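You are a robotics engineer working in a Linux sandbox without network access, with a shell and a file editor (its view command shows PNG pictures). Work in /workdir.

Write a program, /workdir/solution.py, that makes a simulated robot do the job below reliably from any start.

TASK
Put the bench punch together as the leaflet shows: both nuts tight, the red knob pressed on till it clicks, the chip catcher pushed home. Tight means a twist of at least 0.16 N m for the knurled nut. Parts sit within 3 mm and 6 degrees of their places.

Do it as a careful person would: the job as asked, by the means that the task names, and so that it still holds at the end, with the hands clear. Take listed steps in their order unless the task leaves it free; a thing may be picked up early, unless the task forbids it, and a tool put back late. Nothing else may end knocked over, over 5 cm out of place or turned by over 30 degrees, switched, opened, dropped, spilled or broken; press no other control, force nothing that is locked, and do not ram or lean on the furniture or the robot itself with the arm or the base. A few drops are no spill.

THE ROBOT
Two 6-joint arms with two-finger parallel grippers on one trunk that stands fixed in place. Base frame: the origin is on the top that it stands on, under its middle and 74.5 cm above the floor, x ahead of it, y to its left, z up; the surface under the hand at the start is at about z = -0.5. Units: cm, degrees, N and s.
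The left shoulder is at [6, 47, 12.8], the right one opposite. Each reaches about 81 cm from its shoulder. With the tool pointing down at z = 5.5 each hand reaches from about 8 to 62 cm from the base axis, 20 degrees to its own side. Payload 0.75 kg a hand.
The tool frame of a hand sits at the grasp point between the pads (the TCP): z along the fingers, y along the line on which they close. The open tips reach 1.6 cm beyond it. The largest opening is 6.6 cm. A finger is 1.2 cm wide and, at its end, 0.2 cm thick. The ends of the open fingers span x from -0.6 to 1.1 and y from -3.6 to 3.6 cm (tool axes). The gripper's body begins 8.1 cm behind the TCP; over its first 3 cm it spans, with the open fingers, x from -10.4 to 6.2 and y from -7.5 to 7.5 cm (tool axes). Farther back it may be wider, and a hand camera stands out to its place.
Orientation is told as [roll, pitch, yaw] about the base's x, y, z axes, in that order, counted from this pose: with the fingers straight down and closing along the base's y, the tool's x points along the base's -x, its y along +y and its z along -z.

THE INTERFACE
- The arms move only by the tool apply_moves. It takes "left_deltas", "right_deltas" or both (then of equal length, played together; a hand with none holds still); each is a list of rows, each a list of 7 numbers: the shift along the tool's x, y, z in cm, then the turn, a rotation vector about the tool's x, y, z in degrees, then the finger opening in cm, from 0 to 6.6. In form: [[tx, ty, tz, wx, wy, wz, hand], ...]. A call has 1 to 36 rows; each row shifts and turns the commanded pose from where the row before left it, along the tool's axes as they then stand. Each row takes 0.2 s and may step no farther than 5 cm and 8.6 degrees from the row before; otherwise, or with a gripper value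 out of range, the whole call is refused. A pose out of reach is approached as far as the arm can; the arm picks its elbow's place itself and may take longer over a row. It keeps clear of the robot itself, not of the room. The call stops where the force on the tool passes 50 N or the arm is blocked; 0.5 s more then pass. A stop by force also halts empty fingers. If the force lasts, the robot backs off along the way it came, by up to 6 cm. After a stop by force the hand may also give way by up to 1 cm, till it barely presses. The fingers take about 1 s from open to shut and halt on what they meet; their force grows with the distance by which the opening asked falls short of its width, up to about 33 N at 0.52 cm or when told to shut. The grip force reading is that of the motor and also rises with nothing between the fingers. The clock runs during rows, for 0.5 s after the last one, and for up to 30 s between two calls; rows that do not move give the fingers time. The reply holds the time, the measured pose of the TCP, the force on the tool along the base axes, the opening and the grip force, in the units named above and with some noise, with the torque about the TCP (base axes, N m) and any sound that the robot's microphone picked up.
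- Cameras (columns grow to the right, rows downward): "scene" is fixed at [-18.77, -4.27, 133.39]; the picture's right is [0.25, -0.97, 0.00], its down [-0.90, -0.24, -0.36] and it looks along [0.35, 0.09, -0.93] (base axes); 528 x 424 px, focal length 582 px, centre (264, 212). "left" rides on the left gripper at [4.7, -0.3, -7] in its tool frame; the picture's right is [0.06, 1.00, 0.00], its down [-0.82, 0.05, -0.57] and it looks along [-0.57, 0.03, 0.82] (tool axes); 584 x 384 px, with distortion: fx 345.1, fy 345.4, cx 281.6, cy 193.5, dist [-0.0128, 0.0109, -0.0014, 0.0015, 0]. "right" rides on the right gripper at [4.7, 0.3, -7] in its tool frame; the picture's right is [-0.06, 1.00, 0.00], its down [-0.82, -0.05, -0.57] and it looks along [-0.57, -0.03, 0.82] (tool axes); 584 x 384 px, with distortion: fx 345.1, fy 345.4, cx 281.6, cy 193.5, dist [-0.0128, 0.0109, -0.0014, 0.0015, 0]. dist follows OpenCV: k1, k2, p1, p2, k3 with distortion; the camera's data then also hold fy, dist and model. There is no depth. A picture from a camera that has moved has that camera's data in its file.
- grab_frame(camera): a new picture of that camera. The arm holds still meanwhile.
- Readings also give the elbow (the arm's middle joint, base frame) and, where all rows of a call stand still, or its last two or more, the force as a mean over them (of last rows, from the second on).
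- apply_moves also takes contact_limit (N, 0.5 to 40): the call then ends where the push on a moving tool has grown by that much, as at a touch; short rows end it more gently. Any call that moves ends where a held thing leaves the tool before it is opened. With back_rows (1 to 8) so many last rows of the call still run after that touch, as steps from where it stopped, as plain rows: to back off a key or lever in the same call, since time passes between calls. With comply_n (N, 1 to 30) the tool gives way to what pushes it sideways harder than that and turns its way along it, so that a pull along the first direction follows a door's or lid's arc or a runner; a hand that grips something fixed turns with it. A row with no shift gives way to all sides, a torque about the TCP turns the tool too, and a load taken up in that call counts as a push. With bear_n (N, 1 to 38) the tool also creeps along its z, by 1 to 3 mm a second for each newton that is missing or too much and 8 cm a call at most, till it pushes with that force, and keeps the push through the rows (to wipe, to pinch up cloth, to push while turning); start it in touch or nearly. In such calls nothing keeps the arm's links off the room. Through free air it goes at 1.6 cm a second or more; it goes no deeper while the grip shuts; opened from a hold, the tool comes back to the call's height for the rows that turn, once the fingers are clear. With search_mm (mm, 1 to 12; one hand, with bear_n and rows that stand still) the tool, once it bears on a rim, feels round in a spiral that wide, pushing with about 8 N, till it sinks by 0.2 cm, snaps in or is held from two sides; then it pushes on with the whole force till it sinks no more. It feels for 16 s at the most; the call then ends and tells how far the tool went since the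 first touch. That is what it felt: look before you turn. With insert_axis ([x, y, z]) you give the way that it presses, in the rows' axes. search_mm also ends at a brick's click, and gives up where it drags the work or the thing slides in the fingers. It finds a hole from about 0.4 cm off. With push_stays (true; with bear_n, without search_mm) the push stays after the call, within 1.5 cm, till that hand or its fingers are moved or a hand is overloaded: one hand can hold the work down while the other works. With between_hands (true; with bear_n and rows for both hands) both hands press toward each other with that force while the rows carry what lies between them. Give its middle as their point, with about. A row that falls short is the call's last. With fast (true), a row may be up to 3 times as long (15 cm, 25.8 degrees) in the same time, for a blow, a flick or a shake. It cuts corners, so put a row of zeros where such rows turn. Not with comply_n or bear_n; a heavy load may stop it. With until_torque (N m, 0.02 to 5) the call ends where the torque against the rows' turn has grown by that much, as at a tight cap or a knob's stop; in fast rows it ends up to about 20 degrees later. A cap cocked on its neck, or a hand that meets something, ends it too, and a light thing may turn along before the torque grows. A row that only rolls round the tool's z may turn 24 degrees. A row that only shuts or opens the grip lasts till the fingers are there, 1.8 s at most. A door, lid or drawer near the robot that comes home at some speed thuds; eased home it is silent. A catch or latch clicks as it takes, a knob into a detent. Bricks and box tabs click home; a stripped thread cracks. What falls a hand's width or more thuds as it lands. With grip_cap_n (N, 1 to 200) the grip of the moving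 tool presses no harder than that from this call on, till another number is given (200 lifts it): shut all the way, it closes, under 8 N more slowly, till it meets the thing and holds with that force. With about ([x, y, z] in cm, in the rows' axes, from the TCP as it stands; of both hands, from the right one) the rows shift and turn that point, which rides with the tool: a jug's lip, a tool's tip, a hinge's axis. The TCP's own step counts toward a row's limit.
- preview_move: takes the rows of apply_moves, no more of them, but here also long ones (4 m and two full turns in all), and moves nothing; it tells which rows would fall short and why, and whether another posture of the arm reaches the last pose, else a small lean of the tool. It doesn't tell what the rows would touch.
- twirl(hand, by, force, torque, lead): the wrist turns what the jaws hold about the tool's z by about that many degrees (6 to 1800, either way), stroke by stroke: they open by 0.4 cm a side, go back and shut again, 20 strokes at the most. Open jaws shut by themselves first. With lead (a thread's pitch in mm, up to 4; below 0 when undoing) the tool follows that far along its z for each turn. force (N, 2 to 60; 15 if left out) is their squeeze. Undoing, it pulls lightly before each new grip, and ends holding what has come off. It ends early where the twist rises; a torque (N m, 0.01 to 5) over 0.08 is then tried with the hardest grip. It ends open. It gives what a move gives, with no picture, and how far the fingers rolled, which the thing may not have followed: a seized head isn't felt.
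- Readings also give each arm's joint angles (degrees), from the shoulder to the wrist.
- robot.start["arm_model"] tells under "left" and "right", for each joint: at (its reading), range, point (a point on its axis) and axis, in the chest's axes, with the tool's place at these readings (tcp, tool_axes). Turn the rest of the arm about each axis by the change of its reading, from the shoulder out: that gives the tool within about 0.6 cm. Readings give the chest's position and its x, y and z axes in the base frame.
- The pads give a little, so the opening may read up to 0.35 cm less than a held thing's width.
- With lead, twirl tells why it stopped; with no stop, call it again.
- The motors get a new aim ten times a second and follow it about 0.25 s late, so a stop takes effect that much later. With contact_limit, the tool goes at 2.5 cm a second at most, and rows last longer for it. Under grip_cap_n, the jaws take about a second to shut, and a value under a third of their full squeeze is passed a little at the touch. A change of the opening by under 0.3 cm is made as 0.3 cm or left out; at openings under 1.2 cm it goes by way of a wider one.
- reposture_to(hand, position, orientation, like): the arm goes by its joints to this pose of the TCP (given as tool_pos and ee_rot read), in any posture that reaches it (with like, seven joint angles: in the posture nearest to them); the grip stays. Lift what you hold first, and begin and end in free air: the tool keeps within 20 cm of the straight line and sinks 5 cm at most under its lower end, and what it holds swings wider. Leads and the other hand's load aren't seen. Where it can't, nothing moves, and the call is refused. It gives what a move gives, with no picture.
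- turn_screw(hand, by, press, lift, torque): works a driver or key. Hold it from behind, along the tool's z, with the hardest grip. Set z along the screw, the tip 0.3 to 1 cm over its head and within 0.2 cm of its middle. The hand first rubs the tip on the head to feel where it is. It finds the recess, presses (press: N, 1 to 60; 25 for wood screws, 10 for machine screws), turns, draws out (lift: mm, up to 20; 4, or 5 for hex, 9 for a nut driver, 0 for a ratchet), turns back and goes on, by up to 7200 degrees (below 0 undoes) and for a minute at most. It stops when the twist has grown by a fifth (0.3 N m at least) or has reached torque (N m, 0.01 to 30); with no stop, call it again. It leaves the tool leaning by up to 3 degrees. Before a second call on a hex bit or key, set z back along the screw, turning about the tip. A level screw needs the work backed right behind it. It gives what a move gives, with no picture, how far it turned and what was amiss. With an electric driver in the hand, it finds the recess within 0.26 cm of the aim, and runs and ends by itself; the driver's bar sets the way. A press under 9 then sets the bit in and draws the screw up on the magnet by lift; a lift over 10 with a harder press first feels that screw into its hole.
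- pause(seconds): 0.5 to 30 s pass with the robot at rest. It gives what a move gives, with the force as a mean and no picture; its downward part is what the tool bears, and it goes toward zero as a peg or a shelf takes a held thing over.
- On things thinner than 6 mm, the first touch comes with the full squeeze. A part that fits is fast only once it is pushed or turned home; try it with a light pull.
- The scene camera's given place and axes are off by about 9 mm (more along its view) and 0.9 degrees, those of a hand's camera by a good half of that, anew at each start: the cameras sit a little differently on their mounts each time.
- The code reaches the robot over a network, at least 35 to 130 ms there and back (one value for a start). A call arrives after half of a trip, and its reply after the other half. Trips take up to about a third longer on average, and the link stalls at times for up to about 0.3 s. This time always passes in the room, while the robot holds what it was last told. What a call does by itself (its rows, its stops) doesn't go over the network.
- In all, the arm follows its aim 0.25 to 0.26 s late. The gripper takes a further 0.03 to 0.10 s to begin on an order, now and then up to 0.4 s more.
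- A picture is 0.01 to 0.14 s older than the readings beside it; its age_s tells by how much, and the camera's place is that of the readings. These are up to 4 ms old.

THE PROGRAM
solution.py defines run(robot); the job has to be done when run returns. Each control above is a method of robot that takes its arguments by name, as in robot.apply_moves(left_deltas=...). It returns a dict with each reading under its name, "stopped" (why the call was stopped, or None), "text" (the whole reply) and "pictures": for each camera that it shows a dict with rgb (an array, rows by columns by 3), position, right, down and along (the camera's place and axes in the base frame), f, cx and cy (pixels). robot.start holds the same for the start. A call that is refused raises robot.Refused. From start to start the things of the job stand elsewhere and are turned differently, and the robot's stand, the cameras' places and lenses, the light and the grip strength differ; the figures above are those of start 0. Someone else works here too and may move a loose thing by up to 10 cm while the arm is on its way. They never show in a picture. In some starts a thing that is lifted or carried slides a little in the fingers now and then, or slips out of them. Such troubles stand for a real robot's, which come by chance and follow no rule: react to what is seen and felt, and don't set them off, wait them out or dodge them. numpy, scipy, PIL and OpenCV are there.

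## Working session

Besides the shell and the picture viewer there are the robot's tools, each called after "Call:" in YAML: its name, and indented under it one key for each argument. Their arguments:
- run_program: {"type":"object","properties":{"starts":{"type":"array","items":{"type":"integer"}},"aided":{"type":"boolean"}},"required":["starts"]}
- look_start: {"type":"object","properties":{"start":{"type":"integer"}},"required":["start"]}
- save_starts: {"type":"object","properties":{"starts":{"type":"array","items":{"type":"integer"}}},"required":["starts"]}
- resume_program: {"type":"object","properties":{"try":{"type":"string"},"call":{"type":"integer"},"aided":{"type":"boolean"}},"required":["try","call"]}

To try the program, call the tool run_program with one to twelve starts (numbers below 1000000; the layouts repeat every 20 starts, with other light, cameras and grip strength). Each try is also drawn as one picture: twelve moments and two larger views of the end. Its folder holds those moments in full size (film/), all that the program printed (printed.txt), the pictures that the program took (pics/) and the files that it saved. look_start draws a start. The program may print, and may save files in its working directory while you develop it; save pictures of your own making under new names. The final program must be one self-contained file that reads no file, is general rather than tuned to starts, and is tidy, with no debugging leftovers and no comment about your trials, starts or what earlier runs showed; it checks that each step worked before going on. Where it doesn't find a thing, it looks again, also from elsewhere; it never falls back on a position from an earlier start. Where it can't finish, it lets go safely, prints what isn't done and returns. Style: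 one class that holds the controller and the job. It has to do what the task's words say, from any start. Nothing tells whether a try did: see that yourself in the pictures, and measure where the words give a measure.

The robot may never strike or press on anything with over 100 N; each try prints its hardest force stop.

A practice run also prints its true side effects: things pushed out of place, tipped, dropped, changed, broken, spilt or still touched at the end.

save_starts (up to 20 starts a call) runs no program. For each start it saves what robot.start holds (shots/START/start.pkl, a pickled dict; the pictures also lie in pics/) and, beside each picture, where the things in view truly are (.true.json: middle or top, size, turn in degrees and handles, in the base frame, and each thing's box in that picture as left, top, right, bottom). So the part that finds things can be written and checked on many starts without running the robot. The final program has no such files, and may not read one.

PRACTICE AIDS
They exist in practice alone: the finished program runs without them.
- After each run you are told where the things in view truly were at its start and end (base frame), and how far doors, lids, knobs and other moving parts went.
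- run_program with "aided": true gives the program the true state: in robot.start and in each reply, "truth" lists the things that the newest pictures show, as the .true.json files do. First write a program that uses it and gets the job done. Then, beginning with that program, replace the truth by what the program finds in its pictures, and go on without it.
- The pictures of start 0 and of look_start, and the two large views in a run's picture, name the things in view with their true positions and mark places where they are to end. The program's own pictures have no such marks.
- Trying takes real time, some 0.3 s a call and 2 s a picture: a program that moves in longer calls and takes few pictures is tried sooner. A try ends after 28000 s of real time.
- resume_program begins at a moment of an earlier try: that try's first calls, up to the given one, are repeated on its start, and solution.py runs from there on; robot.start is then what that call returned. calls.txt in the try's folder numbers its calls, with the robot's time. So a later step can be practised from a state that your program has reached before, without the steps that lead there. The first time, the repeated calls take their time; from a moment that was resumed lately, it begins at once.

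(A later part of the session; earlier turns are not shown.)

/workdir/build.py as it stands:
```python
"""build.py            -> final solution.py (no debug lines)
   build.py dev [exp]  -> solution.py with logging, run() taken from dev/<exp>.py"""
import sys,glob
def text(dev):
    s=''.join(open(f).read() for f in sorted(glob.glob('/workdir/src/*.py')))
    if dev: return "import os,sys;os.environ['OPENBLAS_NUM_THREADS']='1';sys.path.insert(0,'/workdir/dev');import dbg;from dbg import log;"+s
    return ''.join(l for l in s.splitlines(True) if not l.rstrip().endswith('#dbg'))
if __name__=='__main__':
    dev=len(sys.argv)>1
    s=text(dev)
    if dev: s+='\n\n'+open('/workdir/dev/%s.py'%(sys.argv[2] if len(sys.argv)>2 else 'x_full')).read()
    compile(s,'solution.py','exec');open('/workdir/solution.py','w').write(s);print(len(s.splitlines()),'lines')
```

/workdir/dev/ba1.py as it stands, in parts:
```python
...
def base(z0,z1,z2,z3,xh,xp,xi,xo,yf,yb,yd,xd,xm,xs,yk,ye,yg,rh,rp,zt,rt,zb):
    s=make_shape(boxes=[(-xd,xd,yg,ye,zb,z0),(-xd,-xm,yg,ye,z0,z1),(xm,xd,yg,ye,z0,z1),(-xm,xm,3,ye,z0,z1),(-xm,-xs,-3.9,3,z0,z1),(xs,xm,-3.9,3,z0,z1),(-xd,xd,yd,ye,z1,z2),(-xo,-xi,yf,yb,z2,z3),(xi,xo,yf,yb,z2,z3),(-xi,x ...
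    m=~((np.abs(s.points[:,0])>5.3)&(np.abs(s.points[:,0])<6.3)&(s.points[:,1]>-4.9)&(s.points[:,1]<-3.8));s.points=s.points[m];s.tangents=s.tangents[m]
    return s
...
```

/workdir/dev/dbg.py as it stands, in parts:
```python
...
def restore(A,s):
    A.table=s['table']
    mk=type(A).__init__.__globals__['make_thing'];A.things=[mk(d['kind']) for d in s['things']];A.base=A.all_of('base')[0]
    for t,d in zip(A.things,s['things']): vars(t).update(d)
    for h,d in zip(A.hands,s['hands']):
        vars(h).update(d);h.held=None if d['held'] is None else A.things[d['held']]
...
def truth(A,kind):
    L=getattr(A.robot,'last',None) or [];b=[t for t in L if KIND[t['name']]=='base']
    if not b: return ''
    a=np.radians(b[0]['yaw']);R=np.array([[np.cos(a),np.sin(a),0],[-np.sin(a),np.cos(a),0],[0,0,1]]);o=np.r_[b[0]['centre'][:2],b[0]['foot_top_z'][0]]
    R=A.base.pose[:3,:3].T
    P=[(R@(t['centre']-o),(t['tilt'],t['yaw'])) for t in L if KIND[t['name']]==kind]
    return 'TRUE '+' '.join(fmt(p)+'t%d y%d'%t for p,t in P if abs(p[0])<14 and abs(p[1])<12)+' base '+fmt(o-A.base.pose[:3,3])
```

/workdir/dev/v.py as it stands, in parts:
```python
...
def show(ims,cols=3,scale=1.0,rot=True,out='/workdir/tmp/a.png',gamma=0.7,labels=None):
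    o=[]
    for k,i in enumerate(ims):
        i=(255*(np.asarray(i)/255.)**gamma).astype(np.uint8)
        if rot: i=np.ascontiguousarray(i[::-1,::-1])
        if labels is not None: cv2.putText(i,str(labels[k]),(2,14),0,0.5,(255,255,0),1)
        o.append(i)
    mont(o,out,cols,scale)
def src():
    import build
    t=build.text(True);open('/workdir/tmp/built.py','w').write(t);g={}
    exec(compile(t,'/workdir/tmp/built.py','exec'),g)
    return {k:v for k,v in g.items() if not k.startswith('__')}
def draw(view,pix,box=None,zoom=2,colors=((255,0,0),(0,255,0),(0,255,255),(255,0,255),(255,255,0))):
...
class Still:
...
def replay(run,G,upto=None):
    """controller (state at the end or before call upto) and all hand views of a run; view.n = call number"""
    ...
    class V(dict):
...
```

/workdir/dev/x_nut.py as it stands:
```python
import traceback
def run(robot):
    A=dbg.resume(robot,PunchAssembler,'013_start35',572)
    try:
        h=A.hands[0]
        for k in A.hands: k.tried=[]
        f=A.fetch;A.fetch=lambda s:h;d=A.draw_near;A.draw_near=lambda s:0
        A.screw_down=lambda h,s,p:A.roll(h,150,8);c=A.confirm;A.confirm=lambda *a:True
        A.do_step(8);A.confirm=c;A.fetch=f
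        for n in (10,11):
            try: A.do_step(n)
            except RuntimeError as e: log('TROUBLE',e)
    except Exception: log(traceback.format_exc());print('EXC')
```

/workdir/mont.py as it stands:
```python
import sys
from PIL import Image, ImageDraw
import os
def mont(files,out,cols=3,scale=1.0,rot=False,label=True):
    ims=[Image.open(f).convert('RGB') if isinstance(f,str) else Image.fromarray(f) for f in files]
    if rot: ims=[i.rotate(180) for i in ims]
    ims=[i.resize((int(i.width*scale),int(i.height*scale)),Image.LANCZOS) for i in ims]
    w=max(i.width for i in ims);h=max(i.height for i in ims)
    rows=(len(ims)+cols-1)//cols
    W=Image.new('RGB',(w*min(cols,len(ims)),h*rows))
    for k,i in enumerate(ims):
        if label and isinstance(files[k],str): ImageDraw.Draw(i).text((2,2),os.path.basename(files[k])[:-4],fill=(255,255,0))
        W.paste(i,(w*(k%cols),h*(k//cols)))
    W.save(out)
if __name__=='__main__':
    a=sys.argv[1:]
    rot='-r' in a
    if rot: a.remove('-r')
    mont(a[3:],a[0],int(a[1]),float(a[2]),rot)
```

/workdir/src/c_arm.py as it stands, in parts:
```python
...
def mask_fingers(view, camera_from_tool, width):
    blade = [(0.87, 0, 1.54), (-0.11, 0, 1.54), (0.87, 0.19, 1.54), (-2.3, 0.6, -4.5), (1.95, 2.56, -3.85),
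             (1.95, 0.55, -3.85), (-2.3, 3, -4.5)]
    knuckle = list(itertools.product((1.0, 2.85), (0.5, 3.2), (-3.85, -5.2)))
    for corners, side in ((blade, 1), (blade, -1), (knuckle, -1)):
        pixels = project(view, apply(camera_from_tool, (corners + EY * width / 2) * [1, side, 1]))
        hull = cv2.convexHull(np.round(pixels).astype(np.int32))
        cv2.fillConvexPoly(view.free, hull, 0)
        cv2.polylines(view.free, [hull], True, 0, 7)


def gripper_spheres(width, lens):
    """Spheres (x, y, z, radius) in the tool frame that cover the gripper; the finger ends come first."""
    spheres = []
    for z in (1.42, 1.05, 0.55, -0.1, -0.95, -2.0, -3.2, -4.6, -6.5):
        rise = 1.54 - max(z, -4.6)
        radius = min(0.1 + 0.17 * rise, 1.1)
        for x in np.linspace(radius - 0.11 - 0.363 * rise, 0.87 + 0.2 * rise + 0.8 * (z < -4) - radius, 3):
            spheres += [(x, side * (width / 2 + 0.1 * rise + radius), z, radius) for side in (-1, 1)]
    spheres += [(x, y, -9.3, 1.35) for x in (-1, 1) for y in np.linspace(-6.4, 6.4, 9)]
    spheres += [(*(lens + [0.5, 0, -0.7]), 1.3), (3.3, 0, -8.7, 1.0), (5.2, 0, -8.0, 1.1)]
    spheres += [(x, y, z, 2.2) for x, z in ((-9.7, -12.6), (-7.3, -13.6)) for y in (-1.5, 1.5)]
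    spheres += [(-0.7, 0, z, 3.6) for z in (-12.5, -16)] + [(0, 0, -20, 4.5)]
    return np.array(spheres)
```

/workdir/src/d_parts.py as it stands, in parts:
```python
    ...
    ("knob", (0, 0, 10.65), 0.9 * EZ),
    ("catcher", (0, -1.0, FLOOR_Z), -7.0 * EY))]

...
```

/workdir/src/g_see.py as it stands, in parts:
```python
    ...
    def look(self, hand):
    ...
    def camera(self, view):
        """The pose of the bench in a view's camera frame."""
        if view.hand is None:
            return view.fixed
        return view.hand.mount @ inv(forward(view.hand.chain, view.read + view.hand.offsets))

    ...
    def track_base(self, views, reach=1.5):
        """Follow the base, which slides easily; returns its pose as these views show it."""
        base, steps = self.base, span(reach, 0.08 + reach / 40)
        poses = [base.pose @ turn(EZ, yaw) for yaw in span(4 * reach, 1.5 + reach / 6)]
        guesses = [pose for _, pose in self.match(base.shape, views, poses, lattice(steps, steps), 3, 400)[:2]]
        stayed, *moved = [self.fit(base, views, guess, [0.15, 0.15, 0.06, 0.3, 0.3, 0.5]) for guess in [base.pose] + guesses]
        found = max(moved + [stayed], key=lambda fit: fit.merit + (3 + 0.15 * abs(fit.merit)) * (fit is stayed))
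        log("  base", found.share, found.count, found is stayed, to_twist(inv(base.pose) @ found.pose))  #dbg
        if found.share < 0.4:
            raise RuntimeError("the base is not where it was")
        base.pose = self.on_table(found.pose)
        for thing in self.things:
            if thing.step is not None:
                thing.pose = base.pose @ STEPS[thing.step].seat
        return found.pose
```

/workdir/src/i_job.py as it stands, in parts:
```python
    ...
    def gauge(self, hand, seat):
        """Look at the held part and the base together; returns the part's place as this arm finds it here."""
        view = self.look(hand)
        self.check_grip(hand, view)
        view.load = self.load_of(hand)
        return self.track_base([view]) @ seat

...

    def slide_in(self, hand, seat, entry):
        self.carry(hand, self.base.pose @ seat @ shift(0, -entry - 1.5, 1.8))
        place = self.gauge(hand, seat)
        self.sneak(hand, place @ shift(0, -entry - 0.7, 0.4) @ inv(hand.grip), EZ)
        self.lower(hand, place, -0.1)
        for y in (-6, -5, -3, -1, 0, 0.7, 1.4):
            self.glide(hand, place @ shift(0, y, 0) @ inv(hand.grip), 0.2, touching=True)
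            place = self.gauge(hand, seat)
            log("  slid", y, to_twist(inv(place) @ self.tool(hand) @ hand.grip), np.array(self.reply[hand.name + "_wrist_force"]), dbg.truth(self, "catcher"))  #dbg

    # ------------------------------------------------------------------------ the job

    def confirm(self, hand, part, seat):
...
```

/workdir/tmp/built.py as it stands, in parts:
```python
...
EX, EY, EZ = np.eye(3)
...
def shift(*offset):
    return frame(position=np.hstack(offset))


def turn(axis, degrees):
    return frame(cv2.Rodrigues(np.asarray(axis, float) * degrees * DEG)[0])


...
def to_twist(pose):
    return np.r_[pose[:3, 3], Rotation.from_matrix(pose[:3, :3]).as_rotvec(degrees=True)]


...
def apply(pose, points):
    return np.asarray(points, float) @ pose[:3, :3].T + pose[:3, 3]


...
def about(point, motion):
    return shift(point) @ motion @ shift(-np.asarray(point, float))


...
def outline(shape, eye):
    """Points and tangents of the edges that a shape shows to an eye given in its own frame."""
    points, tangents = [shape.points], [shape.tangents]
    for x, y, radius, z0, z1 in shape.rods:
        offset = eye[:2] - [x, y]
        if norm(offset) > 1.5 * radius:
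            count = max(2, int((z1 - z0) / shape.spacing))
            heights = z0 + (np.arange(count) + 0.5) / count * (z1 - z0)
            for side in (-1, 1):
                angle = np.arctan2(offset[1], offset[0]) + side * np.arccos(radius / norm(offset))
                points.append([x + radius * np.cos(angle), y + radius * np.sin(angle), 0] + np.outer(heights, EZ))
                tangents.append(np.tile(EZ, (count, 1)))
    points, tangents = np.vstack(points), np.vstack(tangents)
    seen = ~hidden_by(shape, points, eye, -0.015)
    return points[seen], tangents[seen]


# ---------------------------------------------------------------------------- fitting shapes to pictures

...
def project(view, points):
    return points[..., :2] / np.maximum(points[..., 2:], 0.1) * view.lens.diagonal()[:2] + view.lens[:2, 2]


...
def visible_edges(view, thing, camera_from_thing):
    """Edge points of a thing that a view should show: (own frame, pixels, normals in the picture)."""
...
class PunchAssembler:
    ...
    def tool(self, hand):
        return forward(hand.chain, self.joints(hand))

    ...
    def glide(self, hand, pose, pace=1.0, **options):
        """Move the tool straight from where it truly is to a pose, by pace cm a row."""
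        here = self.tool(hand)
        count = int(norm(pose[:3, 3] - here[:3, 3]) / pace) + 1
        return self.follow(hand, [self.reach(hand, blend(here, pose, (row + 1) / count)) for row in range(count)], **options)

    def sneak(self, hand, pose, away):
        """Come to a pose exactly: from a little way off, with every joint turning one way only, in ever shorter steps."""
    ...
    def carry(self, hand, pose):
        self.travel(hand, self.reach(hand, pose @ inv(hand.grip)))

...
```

Call:
resume_program:
  try: "013_start35"
  call: 572
  aided: true

```text
start 35: the program ran to its end; ended at 1516 s after 87 calls; force stops 0; side effects: pp drawer is still touched; picture: runs/020_start35/film.png
truly, at the start (base frame, cm): bench punch base middle [28.5, 3.1, 5.3], turned 178.0 degrees; chip catcher middle [23.9, 34.1, 1.1], turned -25.0 degrees; guide block middle [42.0, 29.5, 2.1], turned -90.0 degrees; press bar middle [34.4, 29.5, 2.2], turned -90.0 degrees; die bush middle [37.4, -14.9, 1.0], turned 87.0 degrees; punch spring middle [22.9, -20.6, 1.4], turned -83.0 degrees; cutter pin middle [37.6, -20.8, 2.5], turned -39.0 degrees; die bush middle [18.9, -20.8, 1.0], turned 23.0 degrees; punch spring middle [34.2, -29.3, 1.4], turned 6.0 degrees; cutter pin middle [39.4, -26.5, 2.5], turned 22.0 degrees; knurled nut middle [29.8, -13.5, 0.3], turned 13.0 degrees; knurled nut middle [18.0, -27.0, 0.4], turned -27.0 degrees; palm knob middle [25.2, 13.5, 1.1], turned -14.0 degrees; punch parts board middle [32.3, -23.0, 1.2], turned -90.0 degrees; punch bar board middle [32.2, 29.5, 0.3], turned -90.0 degrees; punch leaflet middle [57.2, 1.5, 12.6], turned -90.0 degrees
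truly, at the end (base frame, cm): bench punch base middle [28.5, 3.1, 5.3], turned 177.0 degrees; chip catcher middle [28.9, 10.5, 1.3], turned 177.0 degrees; guide block middle [28.4, 3.1, 4.9], turned -3.0 degrees; press bar middle [28.5, 3.0, 9.9], turned -3.0 degrees; die bush middle [32.4, 3.0, 2.8], turned -58.0 degrees; punch spring middle [32.5, 2.9, 6.5], turned -99.0 degrees; die bush middle [24.5, 3.4, 2.8], turned 52.0 degrees; punch spring middle [24.5, 3.3, 6.5], turned 51.0 degrees; knurled nut middle [38.7, 2.6, 11.5], turned -77.0 degrees; knurled nut middle [39.0, -12.6, 0.1], turned -109.0 degrees; palm knob middle [28.5, 3.0, 11.4], turned -17.0 degrees; punch bar board middle [32.2, 29.5, 0.3], turned -90.0 degrees; punch leaflet middle [57.2, 1.5, 12.6], turned -90.0 degrees; punch parts board middle [32.3, -23.1, 1.2], turned -90.0 degrees
```

```bash
cd /workdir && sed -n '/DONE 8/,$p' runs/020_start35/log.txt | cut -c1-190
```

```text
 591  1363    2 DONE 8 nut
 599  1381    5 inspect knob 4 knob 0.61 26.38 tilt 52.29 [25.15 14.80 0.25] [0.02 0.03 -0.04]
 599  1381    7 plan knob 2.07 l5:1.6 l49:1.7 [28.61 4.10]
 602  1395    7   before grip 0.45 76.19 [-0.03 -0.02 0.00 0.02 0.02 -0.01]
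 606  1402    7     sneak 3 [-0.01 -0.04 -0.02] [-0.13 0.02 0.03 0.20 0.13 0.14]
 607  1403    7   gripped knob 4.22 4.36
 609  1406    8   in hand knob 0.64 83.94 False [0.26 -0.02 -0.03 -0.01 3.90 0.00]
 611  1413    8   in hand knob 0.61 78.95 True [0.01 0.00 -0.10 -0.19 -2.86 0.12]
 611  1413    8   base 0.83 114.80 True [-0.05 -0.01 0.03 0.03 0.05 0.12]
 615  1421    8     sneak 3 [-0.07 0.02 -0.07] [-0.05 -0.01 0.19 0.52 0.07 0.51]
 615  1421    8   hover 0 [-0.04 -0.07 0.33]
 616  1425    8   down 0.10 [-0.06 0.00 0.15]
 617  1425    8   in hand knob 0.58 74.89 True [-0.01 -0.07 0.01 0.22 -0.27 -0.16]
 617  1425    8   base 0.86 187.75 True [0.06 -0.06 0.06 -0.20 0.09 -0.05]
 617  1425    8   seen [0.00 -0.01 -0.77] TRUE [-0.10 0.10 12.20]t1 y-17 base [-0.27 -0.42 0.11]
 625  1442    8     sneak 3 [0.03 -0.09 0.03] [-0.10 0.17 -0.32 -0.21 -0.09 -0.33]
 627  1446    8   bear [-0.00 -0.00 -10.00] [-2.30 4.20 10.30] [-0.00 0.01 -0.02]
 628  1448    8   bear [-0.00 -0.00 -18.00] [-2.50 4.30 19.70] [-0.00 -0.00 -0.01]
 629  1448    8   >> apply_moves None heard: snap
 629  1450    8   bear [-0.00 -0.00 -24.00] [-2.90 5.80 23.20] [-0.05 -0.01 -0.12]
 630  1451    8   bear [0.00 0.00 0.00] [-0.50 1.20 1.70] [0.01 0.00 0.03]
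 633  1456    9   base 0.82 491.62 True [0.02 0.03 0.06 -0.87 -0.17 -0.26]
 633  1456    9 confirm knob 0.70 102.57 0.11 [-0.05 -0.00 0.10 -0.26 -0.26 0.00] TRUE [-0.00 0.10 12.00]t0 y-17 base [-0.25 -0.40 0.11]
 635  1460    9   base 0.75 964.27 True [0.05 0.04 0.07 -0.81 0.35 0.18]
 635  1460    9 confirm knob 0.64 191.43 0.17 [0.02 0.17 0.04 0.36 0.07 -0.00] TRUE [-0.00 0.10 12.00]t0 y-17 base [-0.20 -0.36 0.11]
 635  1460    9 DONE 10 knob
 639  1467   10 inspect catcher 2 catcher 0.59 48.13 tilt 0.33 [23.34 34.29 0.29] [0.03 -0.03 0.09]
 639  1467   10 plan catcher 1.05 l20:1.9 l19:0.4 [28.78 8.14]
 642  1482   10   before grip 0.56 132.98 [0.00 -0.04 0.01 0.05 0.22 0.25]
 646  1489   10     sneak 3 [-0.01 0.07 -0.04] [-0.07 -0.04 0.20 0.20 0.13 0.28]
 647  1490   10   gripped catcher 2.32 2.36
 649  1493   10   in hand catcher 0.53 67.79 True [-0.15 0.04 0.20 -0.40 0.18 -0.42]
 652  1505   11   in hand catcher 0.63 81.59 True [-0.03 -0.03 0.05 0.75 0.99 -0.02]
 652  1505   11   base 0.62 75.72 True [-0.03 0.08 0.15 0.05 -0.18 0.29]
 656  1512   11     sneak 3 [0.03 0.25 -0.31] [0.12 0.33 0.10 -0.59 0.00 -0.17]
 657  1513   11   down -0.10 [-0.12 -7.91 -0.06]
 659  1516   11   in hand catcher 0.71 75.97 False [-0.01 -0.09 -0.02 -0.25 -4.93 0.64]
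 659  1516   11   base 0.33 34.55 True [-0.07 -0.01 -0.01 -0.01 0.08 -0.02]
 659  1516   11 TROUBLE the base is not where it was
```

```bash
cd /workdir/dev && cat > ov.py <<'E'
"""ov.py run n n n ... : hand pictures at or just before these calls, with the model as it stood right after"""
from v import *
import dbg
G=src();globals().update(G);ims=[];lab=[];run=None;zoom=1.2;cols=2
for a in sys.argv[1:]:
    if a[0]=='z': zoom=float(a[1:]);cols=max(1,int(1500/584/zoom));continue
    if '_' in a: run=a;A,V,C=replay(run,G);continue
    n=max(k for k in V.idx if k<=int(a));v=V[n]
    c=([c for c in C if c['n']==n+1] or C[-1:])[0];dbg.restore(A,pickle.loads(c['state']))
    cam=A.camera(v);P=[(t,cam@t.pose) for t in A.things if t.pose is not None]
    if v.hand.held: P.append((v.hand.held,v.hand.mount@v.hand.grip))
    v.blockers=[(t,inv(p)) for t,p in P]
    ims.append(draw(v,[visible_edges(v,t,p)[1] for t,p in P[::-1]],zoom=zoom));lab.append(run[-2:]+':%d'%n)
show(ims,cols,1,labels=lab,gamma=0.6)
E
python3 ov.py 020_start35 611 642 652 659
```

```text
(no output)
```

View /workdir/tmp/a.png

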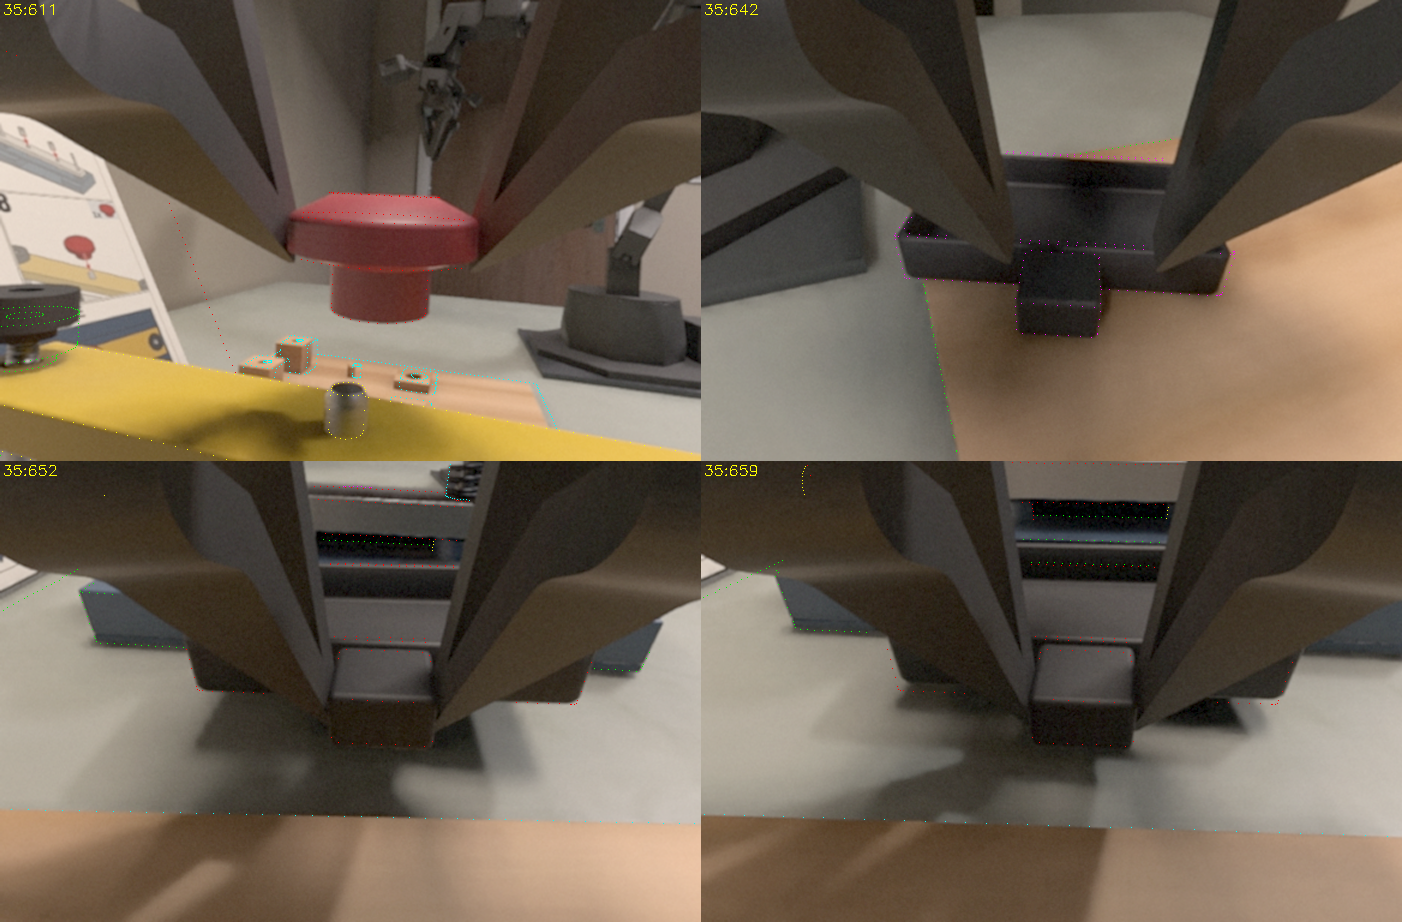

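```bash
cd /workdir/dev && python3 ov.py z2.4 020_start35 659
```

```text
(no output)
```

View /workdir/tmp/a.png

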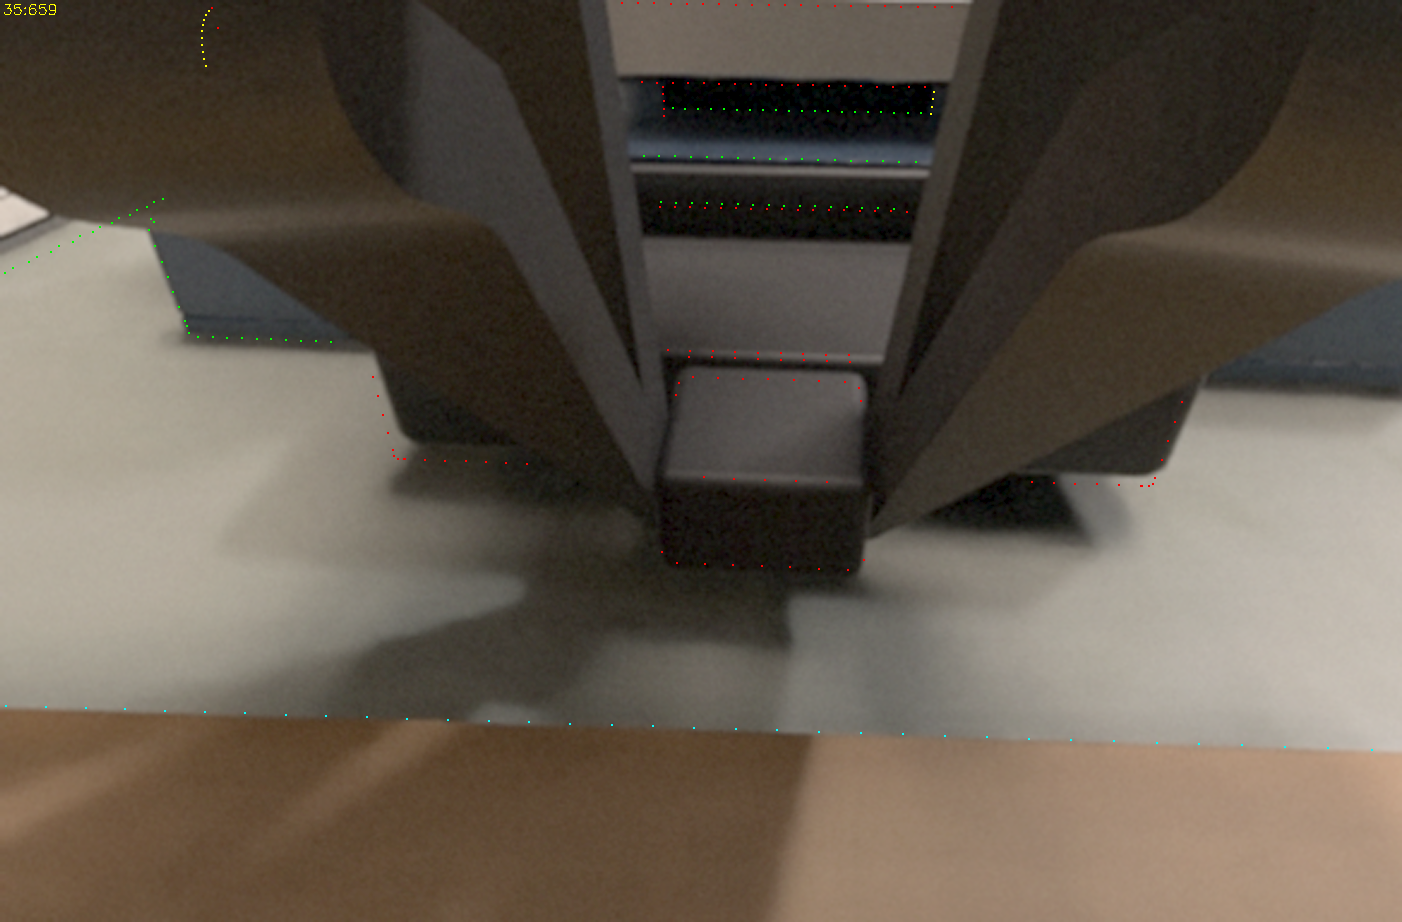

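```bash
cd /workdir && python3 - <<'E'
def sub(f,a,b,n=1):
    s=open(f).read();assert a in s,(f,a);open(f,'w').write(s.replace(a,b))
s=open('src/i_job.py').read()
a=s.index("    def slide_in(");b=s.index("    # ------------------------------------------------------------------------ the job")
s=s[:a]+'''    def slide_in(self, hand, seat, entry):
        """Bring the catcher in with its far end dipped, so that this end keeps to the floor of the low slot."""
        dipped = about(hand.held.shape.high[1] * EY, turn(EX, -6))
        self.carry(hand, self.base.pose @ seat @ shift(0, -entry - 0.5, 1.8) @ dipped)
        place = self.gauge(hand, seat)
        self.sneak(hand, place @ shift(0, -entry, 0.4) @ dipped @ inv(hand.grip), EZ)
        for pose in (shift(0, -entry, -0.35) @ dipped, shift(0, 2.3 - entry, -0.75) @ dipped, shift(0, -2.5, 0), shift(0, 0.9, 0)):
            self.glide(hand, place @ pose @ inv(hand.grip), 0.15, touching=True)
            self.look(hand)  #dbg
            log("  slid", to_twist(inv(place) @ self.tool(hand) @ hand.grip), np.array(self.reply[hand.name + "_wrist_force"]), dbg.truth(self, "catcher"))  #dbg

'''+s[b:]
open('src/i_job.py','w').write(s)
sub('src/d_parts.py',"-7.0 * EY","-7.4 * EY")
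sub('dev/x_nut.py',"for n in (10,11)","for n in (11,)")
E
python3 build.py dev x_nut
```

```text
1648 lines
```

Call:
resume_program:
  try: "013_start35"
  call: 572
  aided: true

```text
start 35: the program ran to its end; ended at 1427 s after 44 calls; force stops 0; side effects: pp drawer is still touched; picture: runs/021_start35/film.png
truly, at the start (base frame, cm): bench punch base middle [28.5, 3.1, 5.3], turned 178.0 degrees; chip catcher middle [23.9, 34.1, 1.1], turned -25.0 degrees; guide block middle [42.0, 29.5, 2.1], turned -90.0 degrees; press bar middle [34.4, 29.5, 2.2], turned -90.0 degrees; die bush middle [37.4, -14.9, 1.0], turned 87.0 degrees; punch spring middle [22.9, -20.6, 1.4], turned -83.0 degrees; cutter pin middle [37.6, -20.8, 2.5], turned -39.0 degrees; die bush middle [18.9, -20.8, 1.0], turned 23.0 degrees; punch spring middle [34.2, -29.3, 1.4], turned 6.0 degrees; cutter pin middle [39.4, -26.5, 2.5], turned 22.0 degrees; knurled nut middle [29.8, -13.5, 0.3], turned 13.0 degrees; knurled nut middle [18.0, -27.0, 0.4], turned -27.0 degrees; palm knob middle [25.2, 13.5, 1.1], turned -14.0 degrees; punch parts board middle [32.3, -23.0, 1.2], turned -90.0 degrees; punch bar board middle [32.2, 29.5, 0.3], turned -90.0 degrees; punch leaflet middle [57.2, 1.5, 12.6], turned -90.0 degrees
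truly, at the end (base frame, cm): bench punch base middle [28.5, 3.1, 5.3], turned 178.0 degrees; chip catcher middle [28.5, 12.0, 2.8], turned 178.0 degrees; guide block middle [28.4, 3.2, 4.9], turned -2.0 degrees; press bar middle [28.5, 3.1, 9.9], turned -2.0 degrees; die bush middle [32.4, 3.0, 2.8], turned -58.0 degrees; punch spring middle [32.5, 3.0, 6.5], turned -99.0 degrees; die bush middle [24.5, 3.4, 2.8], turned 52.0 degrees; punch spring middle [24.5, 3.3, 6.5], turned 52.0 degrees; knurled nut middle [38.6, 2.7, 11.5], turned -78.0 degrees; knurled nut middle [39.0, -12.6, 0.1], turned -109.0 degrees; palm knob middle [25.2, 15.7, 0.7], turned -23.0 degrees; punch bar board middle [32.2, 29.5, 0.3], turned -90.0 degrees; punch leaflet middle [57.2, 1.5, 12.6], turned -90.0 degrees; punch parts board middle [32.3, -23.1, 1.2], turned -90.0 degrees
```

```bash
cd /workdir && sed -n '/DONE 8/,$p' $(ls -d runs/* | tail -1)/log.txt | cut -c1-190
```

```text
 599  1378    2 DONE 8 nut
 603  1386    2 inspect catcher 2 catcher 0.58 43.33 tilt 0.35 [23.29 34.33 0.17] [-0.02 0.01 -0.03]
 603  1386    3 plan catcher 0.64 l10:1.7 l9:0.2 [28.82 7.94]
 606  1402    3   before grip 0.54 102.31 [-0.09 -0.05 0.01 0.07 0.17 0.41]
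 610  1409    3     sneak 3 [0.08 0.10 0.03] [0.10 0.13 -0.19 0.23 -0.38 0.50]
 611  1411    3   gripped catcher 2.32 2.36
 613  1414    3   in hand catcher 0.54 67.49 True [-0.11 -0.07 0.13 0.00 0.16 -0.35]
 616  1426    4   in hand catcher 0.67 81.81 True [0.04 -0.02 0.02 -0.24 -0.85 -0.24]
 616  1426    4   base 0.35 25.58 True [0.06 0.03 -0.01 0.01 -0.02 -0.03]
 616  1426    4 TROUBLE the base is not where it was
```

```bash
cd /workdir/dev && python3 ov.py z2.4 021_start35 616
```

```text
(no output)
```

View /workdir/tmp/a.png

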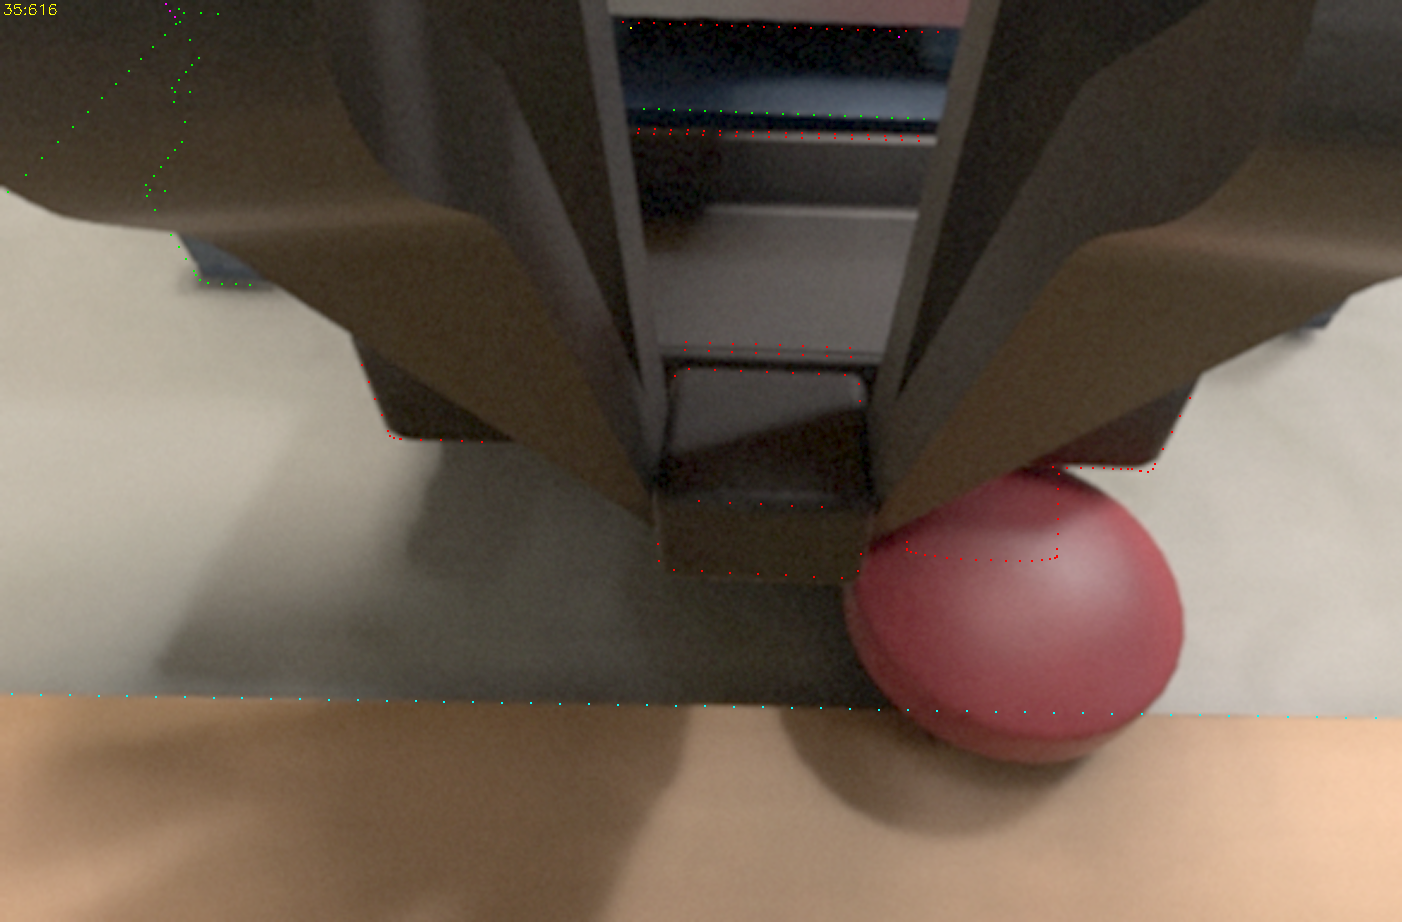

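```bash
cd /workdir/dev && python3 - <<'E'
def sub(f,a,b,n=1):
    s=open(f).read();assert a in s,(f,a);open(f,'w').write(s.replace(a,b))
sub('../src/c_arm.py',"""    for corners, side in ((blade, 1), (blade, -1), (knuckle, -1)):""","""    root = list(itertools.product((-2.3, 1.7), (1.5, 3.6), (-4.4, -5.4)))
    for corners, side in ((blade, 1), (blade, -1), (knuckle, -1), (root, 1), (root, -1)):""")
E
cat > mask.py <<'E'
from v import *
G=src();ims=[];lab=[];run=None
for a in sys.argv[1:]:
    if '_' in a: run=a;A,V,C=replay(run,G);continue
    n=max(k for k in V.idx if k<=int(a));im=V[n].rgb.copy();im[...,2]=np.where(V[n].free,im[...,2],np.minimum(im[...,2].astype(int)+25,255));ims.append(im);lab.append(run[-2:]+':%d'%n)
show(ims,3,.8,labels=lab)
E
python3 mask.py 013_start20 103 112 013_start21 213 021_start35 603 616 020_start35 611
```

```text
(no output)
```

View /workdir/tmp/a.png

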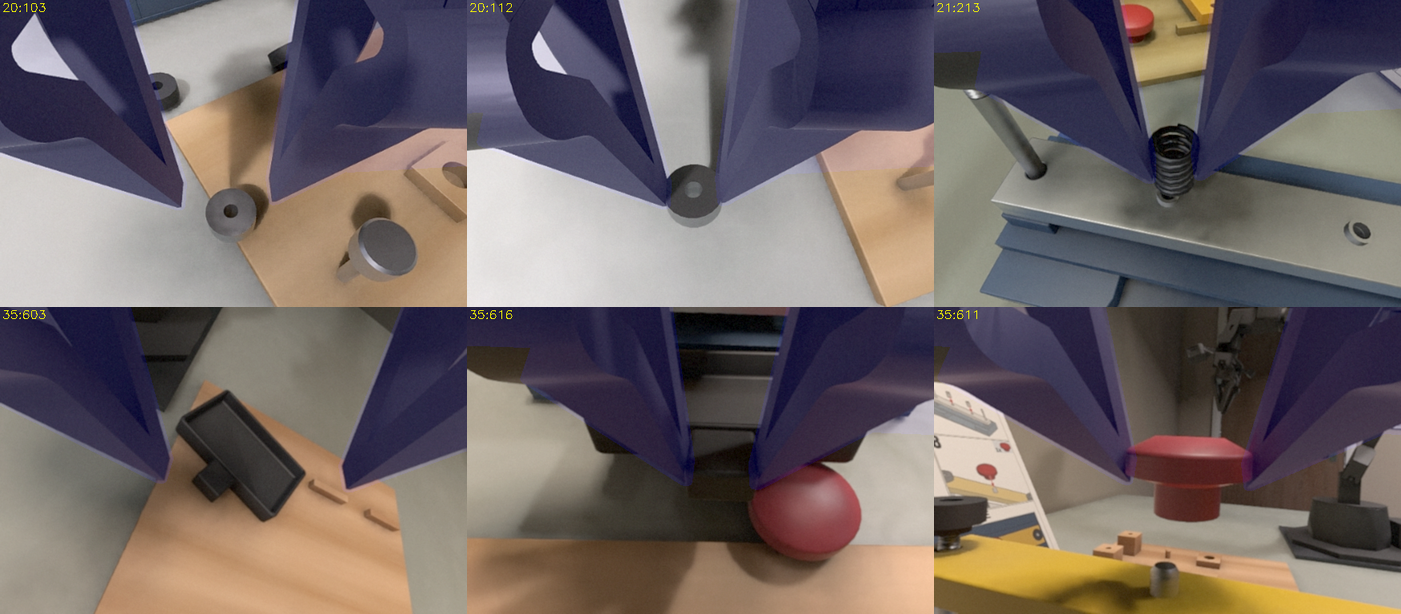

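```bash
cd /workdir/dev && python3 - <<'E'
def sub(f,a,b,n=1):
    s=open(f).read();assert a in s,(f,a);open(f,'w').write(s.replace(a,b))
s=open('../src/c_arm.py').read()
a=s.index("    knuckle = list(");b=s.index("def gripper_spheres")
s=s[:a]+'''    for side in (-1, 1):
        root = list(itertools.product((-2.3, 2.15 - 0.27 * side), (1.5, 6), (-4.4, -4.8)))
        for corners in (blade, root):
            pixels = project(view, apply(camera_from_tool, (corners + EY * width / 2) * [1, side, 1]))
            hull = cv2.convexHull(np.round(pixels).astype(np.int32))
            cv2.fillConvexPoly(view.free, hull, 0)
            cv2.polylines(view.free, [hull], True, 0, 7)


'''+s[b:]
open('../src/c_arm.py','w').write(s)
E
python3 mask.py 013_start20 103 112 013_start21 213 013_start33 154 021_start35 616 020_start35 659
```

```text
(no output)
```

View /workdir/tmp/a.png

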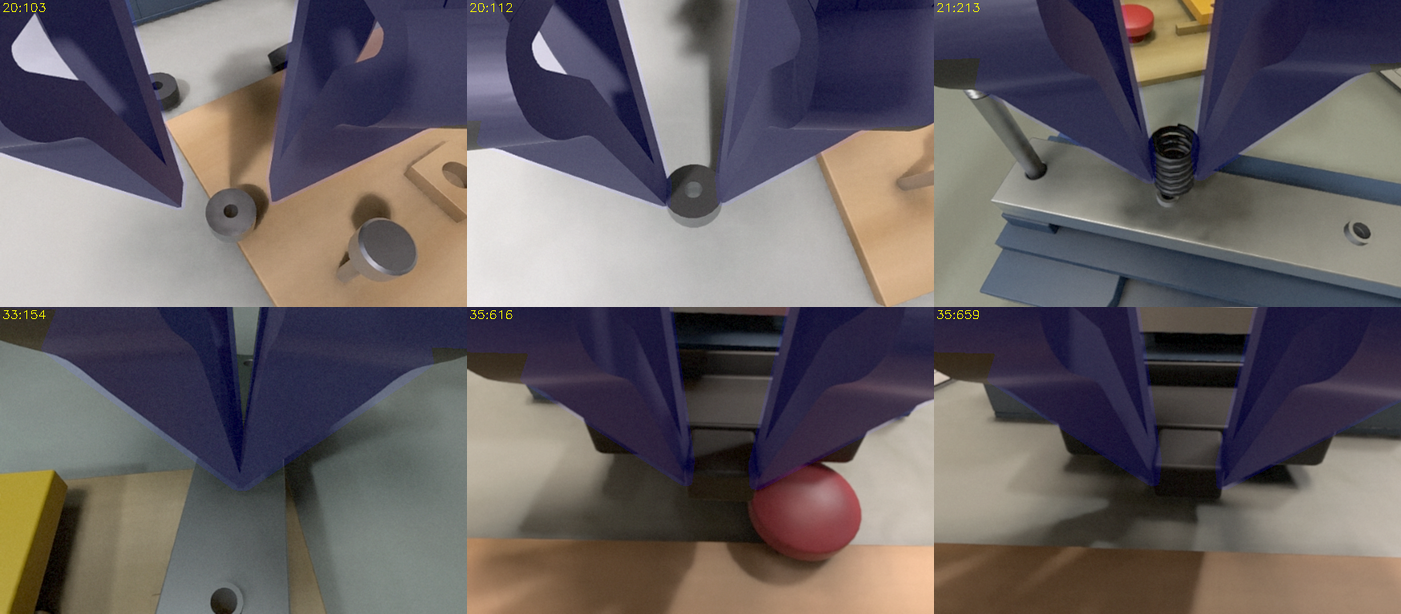

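```bash
cd /workdir && python3 - <<'E'
def sub(f,a,b,n=1):
    s=open(f).read();assert a in s,(f,a);open(f,'w').write(s.replace(a,b))
sub('src/c_arm.py',"2.15 - 0.27 * side","2.45 - 0.15 * side")
sub('src/g_see.py',"""        if found.share < 0.4:
            raise RuntimeError("the base is not where it was")
""","""        if found.merit < -6:
            raise RuntimeError("the base is not where it was")
        if found.merit < 2:
            return base.pose
""")
sub('dev/x_nut.py',"for n in (11,)","for n in (10,11,)")
E
cat > dev/sub.py <<'E'
def sub(f,a,b):
    f='/workdir/'+f;s=open(f).read();assert s.count(a)==1,(f,a,s.count(a));open(f,'w').write(s.replace(a,b))
def between(f,a,b,new):
    f='/workdir/'+f;s=open(f).read();i=s.index(a);j=s.index(b,i) if b else len(s);open(f,'w').write(s[:i]+new+s[j:])
E
python3 build.py dev x_nut
```

```text
1651 lines
```

Call:
resume_program:
  try: "013_start35"
  call: 572
  aided: true

```text
start 35: the program ran to its end; ended at 1551 s after 108 calls; force stops 0; side effects: none; picture: runs/022_start35/film.png
truly, at the start (base frame, cm): bench punch base middle [28.5, 3.1, 5.3], turned 178.0 degrees; chip catcher middle [23.9, 34.1, 1.1], turned -25.0 degrees; guide block middle [42.0, 29.5, 2.1], turned -90.0 degrees; press bar middle [34.4, 29.5, 2.2], turned -90.0 degrees; die bush middle [37.4, -14.9, 1.0], turned 87.0 degrees; punch spring middle [22.9, -20.6, 1.4], turned -83.0 degrees; cutter pin middle [37.6, -20.8, 2.5], turned -39.0 degrees; die bush middle [18.9, -20.8, 1.0], turned 23.0 degrees; punch spring middle [34.2, -29.3, 1.4], turned 6.0 degrees; cutter pin middle [39.4, -26.5, 2.5], turned 22.0 degrees; knurled nut middle [29.8, -13.5, 0.3], turned 13.0 degrees; knurled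 nut middle [18.0, -27.0, 0.4], turned -27.0 degrees; palm knob middle [25.2, 13.5, 1.1], turned -14.0 degrees; punch parts board middle [32.3, -23.0, 1.2], turned -90.0 degrees; punch bar board middle [32.2, 29.5, 0.3], turned -90.0 degrees; punch leaflet middle [57.2, 1.5, 12.6], turned -90.0 degrees
truly, at the end (base frame, cm): bench punch base middle [28.7, -2.3, 5.3], turned 178.0 degrees; chip catcher middle [28.8, 5.0, 0.6], turned 178.0 degrees; guide block middle [28.6, -2.2, 4.9], turned -2.0 degrees; press bar middle [28.7, -2.2, 9.9], turned -2.0 degrees; punch spring middle [32.7, -2.3, 6.5], turned -99.0 degrees; punch spring middle [24.7, -2.1, 6.5], turned 52.0 degrees; cutter pin middle [24.6, -2.0, 6.5], turned 67.0 degrees; knurled nut middle [38.9, -2.6, 11.5], turned -77.0 degrees; knurled nut middle [39.0, -12.6, 0.1], turned -109.0 degrees; palm knob middle [28.7, -2.2, 11.4], turned -16.0 degrees; punch bar board middle [32.2, 29.5, 0.3], turned -90.0 degrees; punch leaflet middle [57.2, 1.5, 12.6], turned -90.0 degrees; punch parts board middle [32.3, -23.1, 1.2], turned -90.0 degrees
```

```bash
cd /workdir && sed -n '/DONE 8/,$p' $(ls -d runs/* | tail -1)/log.txt | cut -c1-190 | tail -n 32
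```

```text
 627  1438   10   hover 0 [-0.06 -0.00 0.42]
 628  1442   10   down 0.10 [0.05 -0.06 0.15]
 629  1442   10   in hand knob 0.60 80.33 True [-0.11 -0.03 0.01 -0.67 -3.55 0.39]
 629  1442   10   base 0.87 190.41 True [0.05 0.03 0.09 0.13 0.10 -0.20]
 629  1442   10   seen [0.24 -0.02 -0.73] TRUE [-0.00 0.10 12.20]t4 y-17 base [-0.26 -0.38 0.11]
 637  1460   10     sneak 3 [0.07 0.03 -0.24] [0.05 0.16 0.20 0.11 0.23 0.38]
 639  1464   10   bear [-0.00 -0.00 -10.00] [0.10 1.20 10.40] [-0.03 0.01 -0.02]
 640  1466   10   bear [-0.00 -0.00 -18.00] [-2.60 3.40 18.10] [-0.01 -0.00 -0.02]
 641  1468   10   bear [-0.00 -0.00 -24.00] [0.10 1.20 24.00] [-0.00 0.01 -0.01]
 642  1468   10   >> apply_moves None heard: snap
 642  1469   10   bear [-0.00 -0.00 -28.00] [-2.00 6.20 22.70] [0.00 -0.00 -0.12]
 643  1471   10   bear [0.00 0.00 0.00] [2.10 -4.40 0.60] [0.01 0.02 0.03]
 646  1476   10   base 0.82 457.22 True [0.06 -0.02 0.13 -0.60 0.06 -0.17]
 646  1476   10 confirm knob 0.72 108.94 0.15 [-0.08 0.12 0.08 0.17 1.06 -0.00] TRUE [-0.00 0.10 12.00]t0 y-17 base [-0.20 -0.40 0.11]
 648  1480   11   base 0.81 708.31 True [-0.04 0.04 0.04 -0.67 -0.17 -0.03]
 648  1480   11 confirm knob 0.65 192.20 0.07 [-0.03 0.01 0.06 0.06 0.19 0.00] TRUE [-0.00 0.10 12.00]t0 y-17 base [-0.24 -0.36 0.11]
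 648  1480   11 DONE 10 knob
 652  1489   11 inspect catcher 2 catcher 0.60 47.67 tilt 2.07 [23.30 34.41 0.18] [-0.01 0.09 -0.02]
 652  1489   12 plan catcher 1.17 l21:2.0 l19:0.4 [28.83 8.14]
 654  1493   12   before grip 0.42 88.07 [0.01 -0.03 0.01 0.02 0.09 0.90]
 658  1500   12     sneak 3 [0.00 -0.04 0.08] [-0.03 -0.10 -0.10 -0.06 -0.18 -0.28]
 659  1501   12   gripped catcher 2.32 2.36
 661  1504   12   in hand catcher 0.63 81.77 True [-0.14 0.00 -0.02 1.01 1.82 -0.86]
 664  1516   13   in hand catcher 0.70 89.39 True [-0.03 -0.02 -0.03 0.38 -0.24 0.45]
 664  1516   13   base 0.89 99.73 True [0.04 0.05 0.15 -0.12 -0.24 0.46]
 668  1523   13     sneak 3 [-0.12 -0.08 -0.04] [-0.09 0.13 -0.10 0.26 -0.19 -0.02]
 670  1525   13   slid [0.02 -7.68 -0.33 -6.82 -0.45 -0.17] [0.20 -0.70 2.60] TRUE [-0.11 -8.70 2.10]t7 y177 base [-0.20 -0.31 0.11]
 672  1530   13   slid [-0.18 -6.36 -1.02 -7.89 -0.64 0.47] [-4.10 14.50 1.90] TRUE [-0.23 -7.30 1.40]t6 y177 base [-0.20 -0.31 0.11]
 674  1535   13   slid [-0.43 -4.11 -0.85 -2.37 -0.36 -0.07] [-3.10 14.20 5.30] TRUE [-0.43 -7.30 1.60]t13 y177 base [-0.20 -2.31 0.11]
 676  1543   13   slid [-0.80 -0.99 -0.87 -2.37 -0.39 0.28] [-4.00 18.50 4.70] TRUE [-0.43 -7.30 1.60]t13 y177 base [-0.00 -5.41 0.11]
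 680  1551   13   base 0.24 159.56 False [-1.55 0.43 0.01 0.79 -0.05 0.25]
 680  1551   13 TROUBLE the base is not where it was
```

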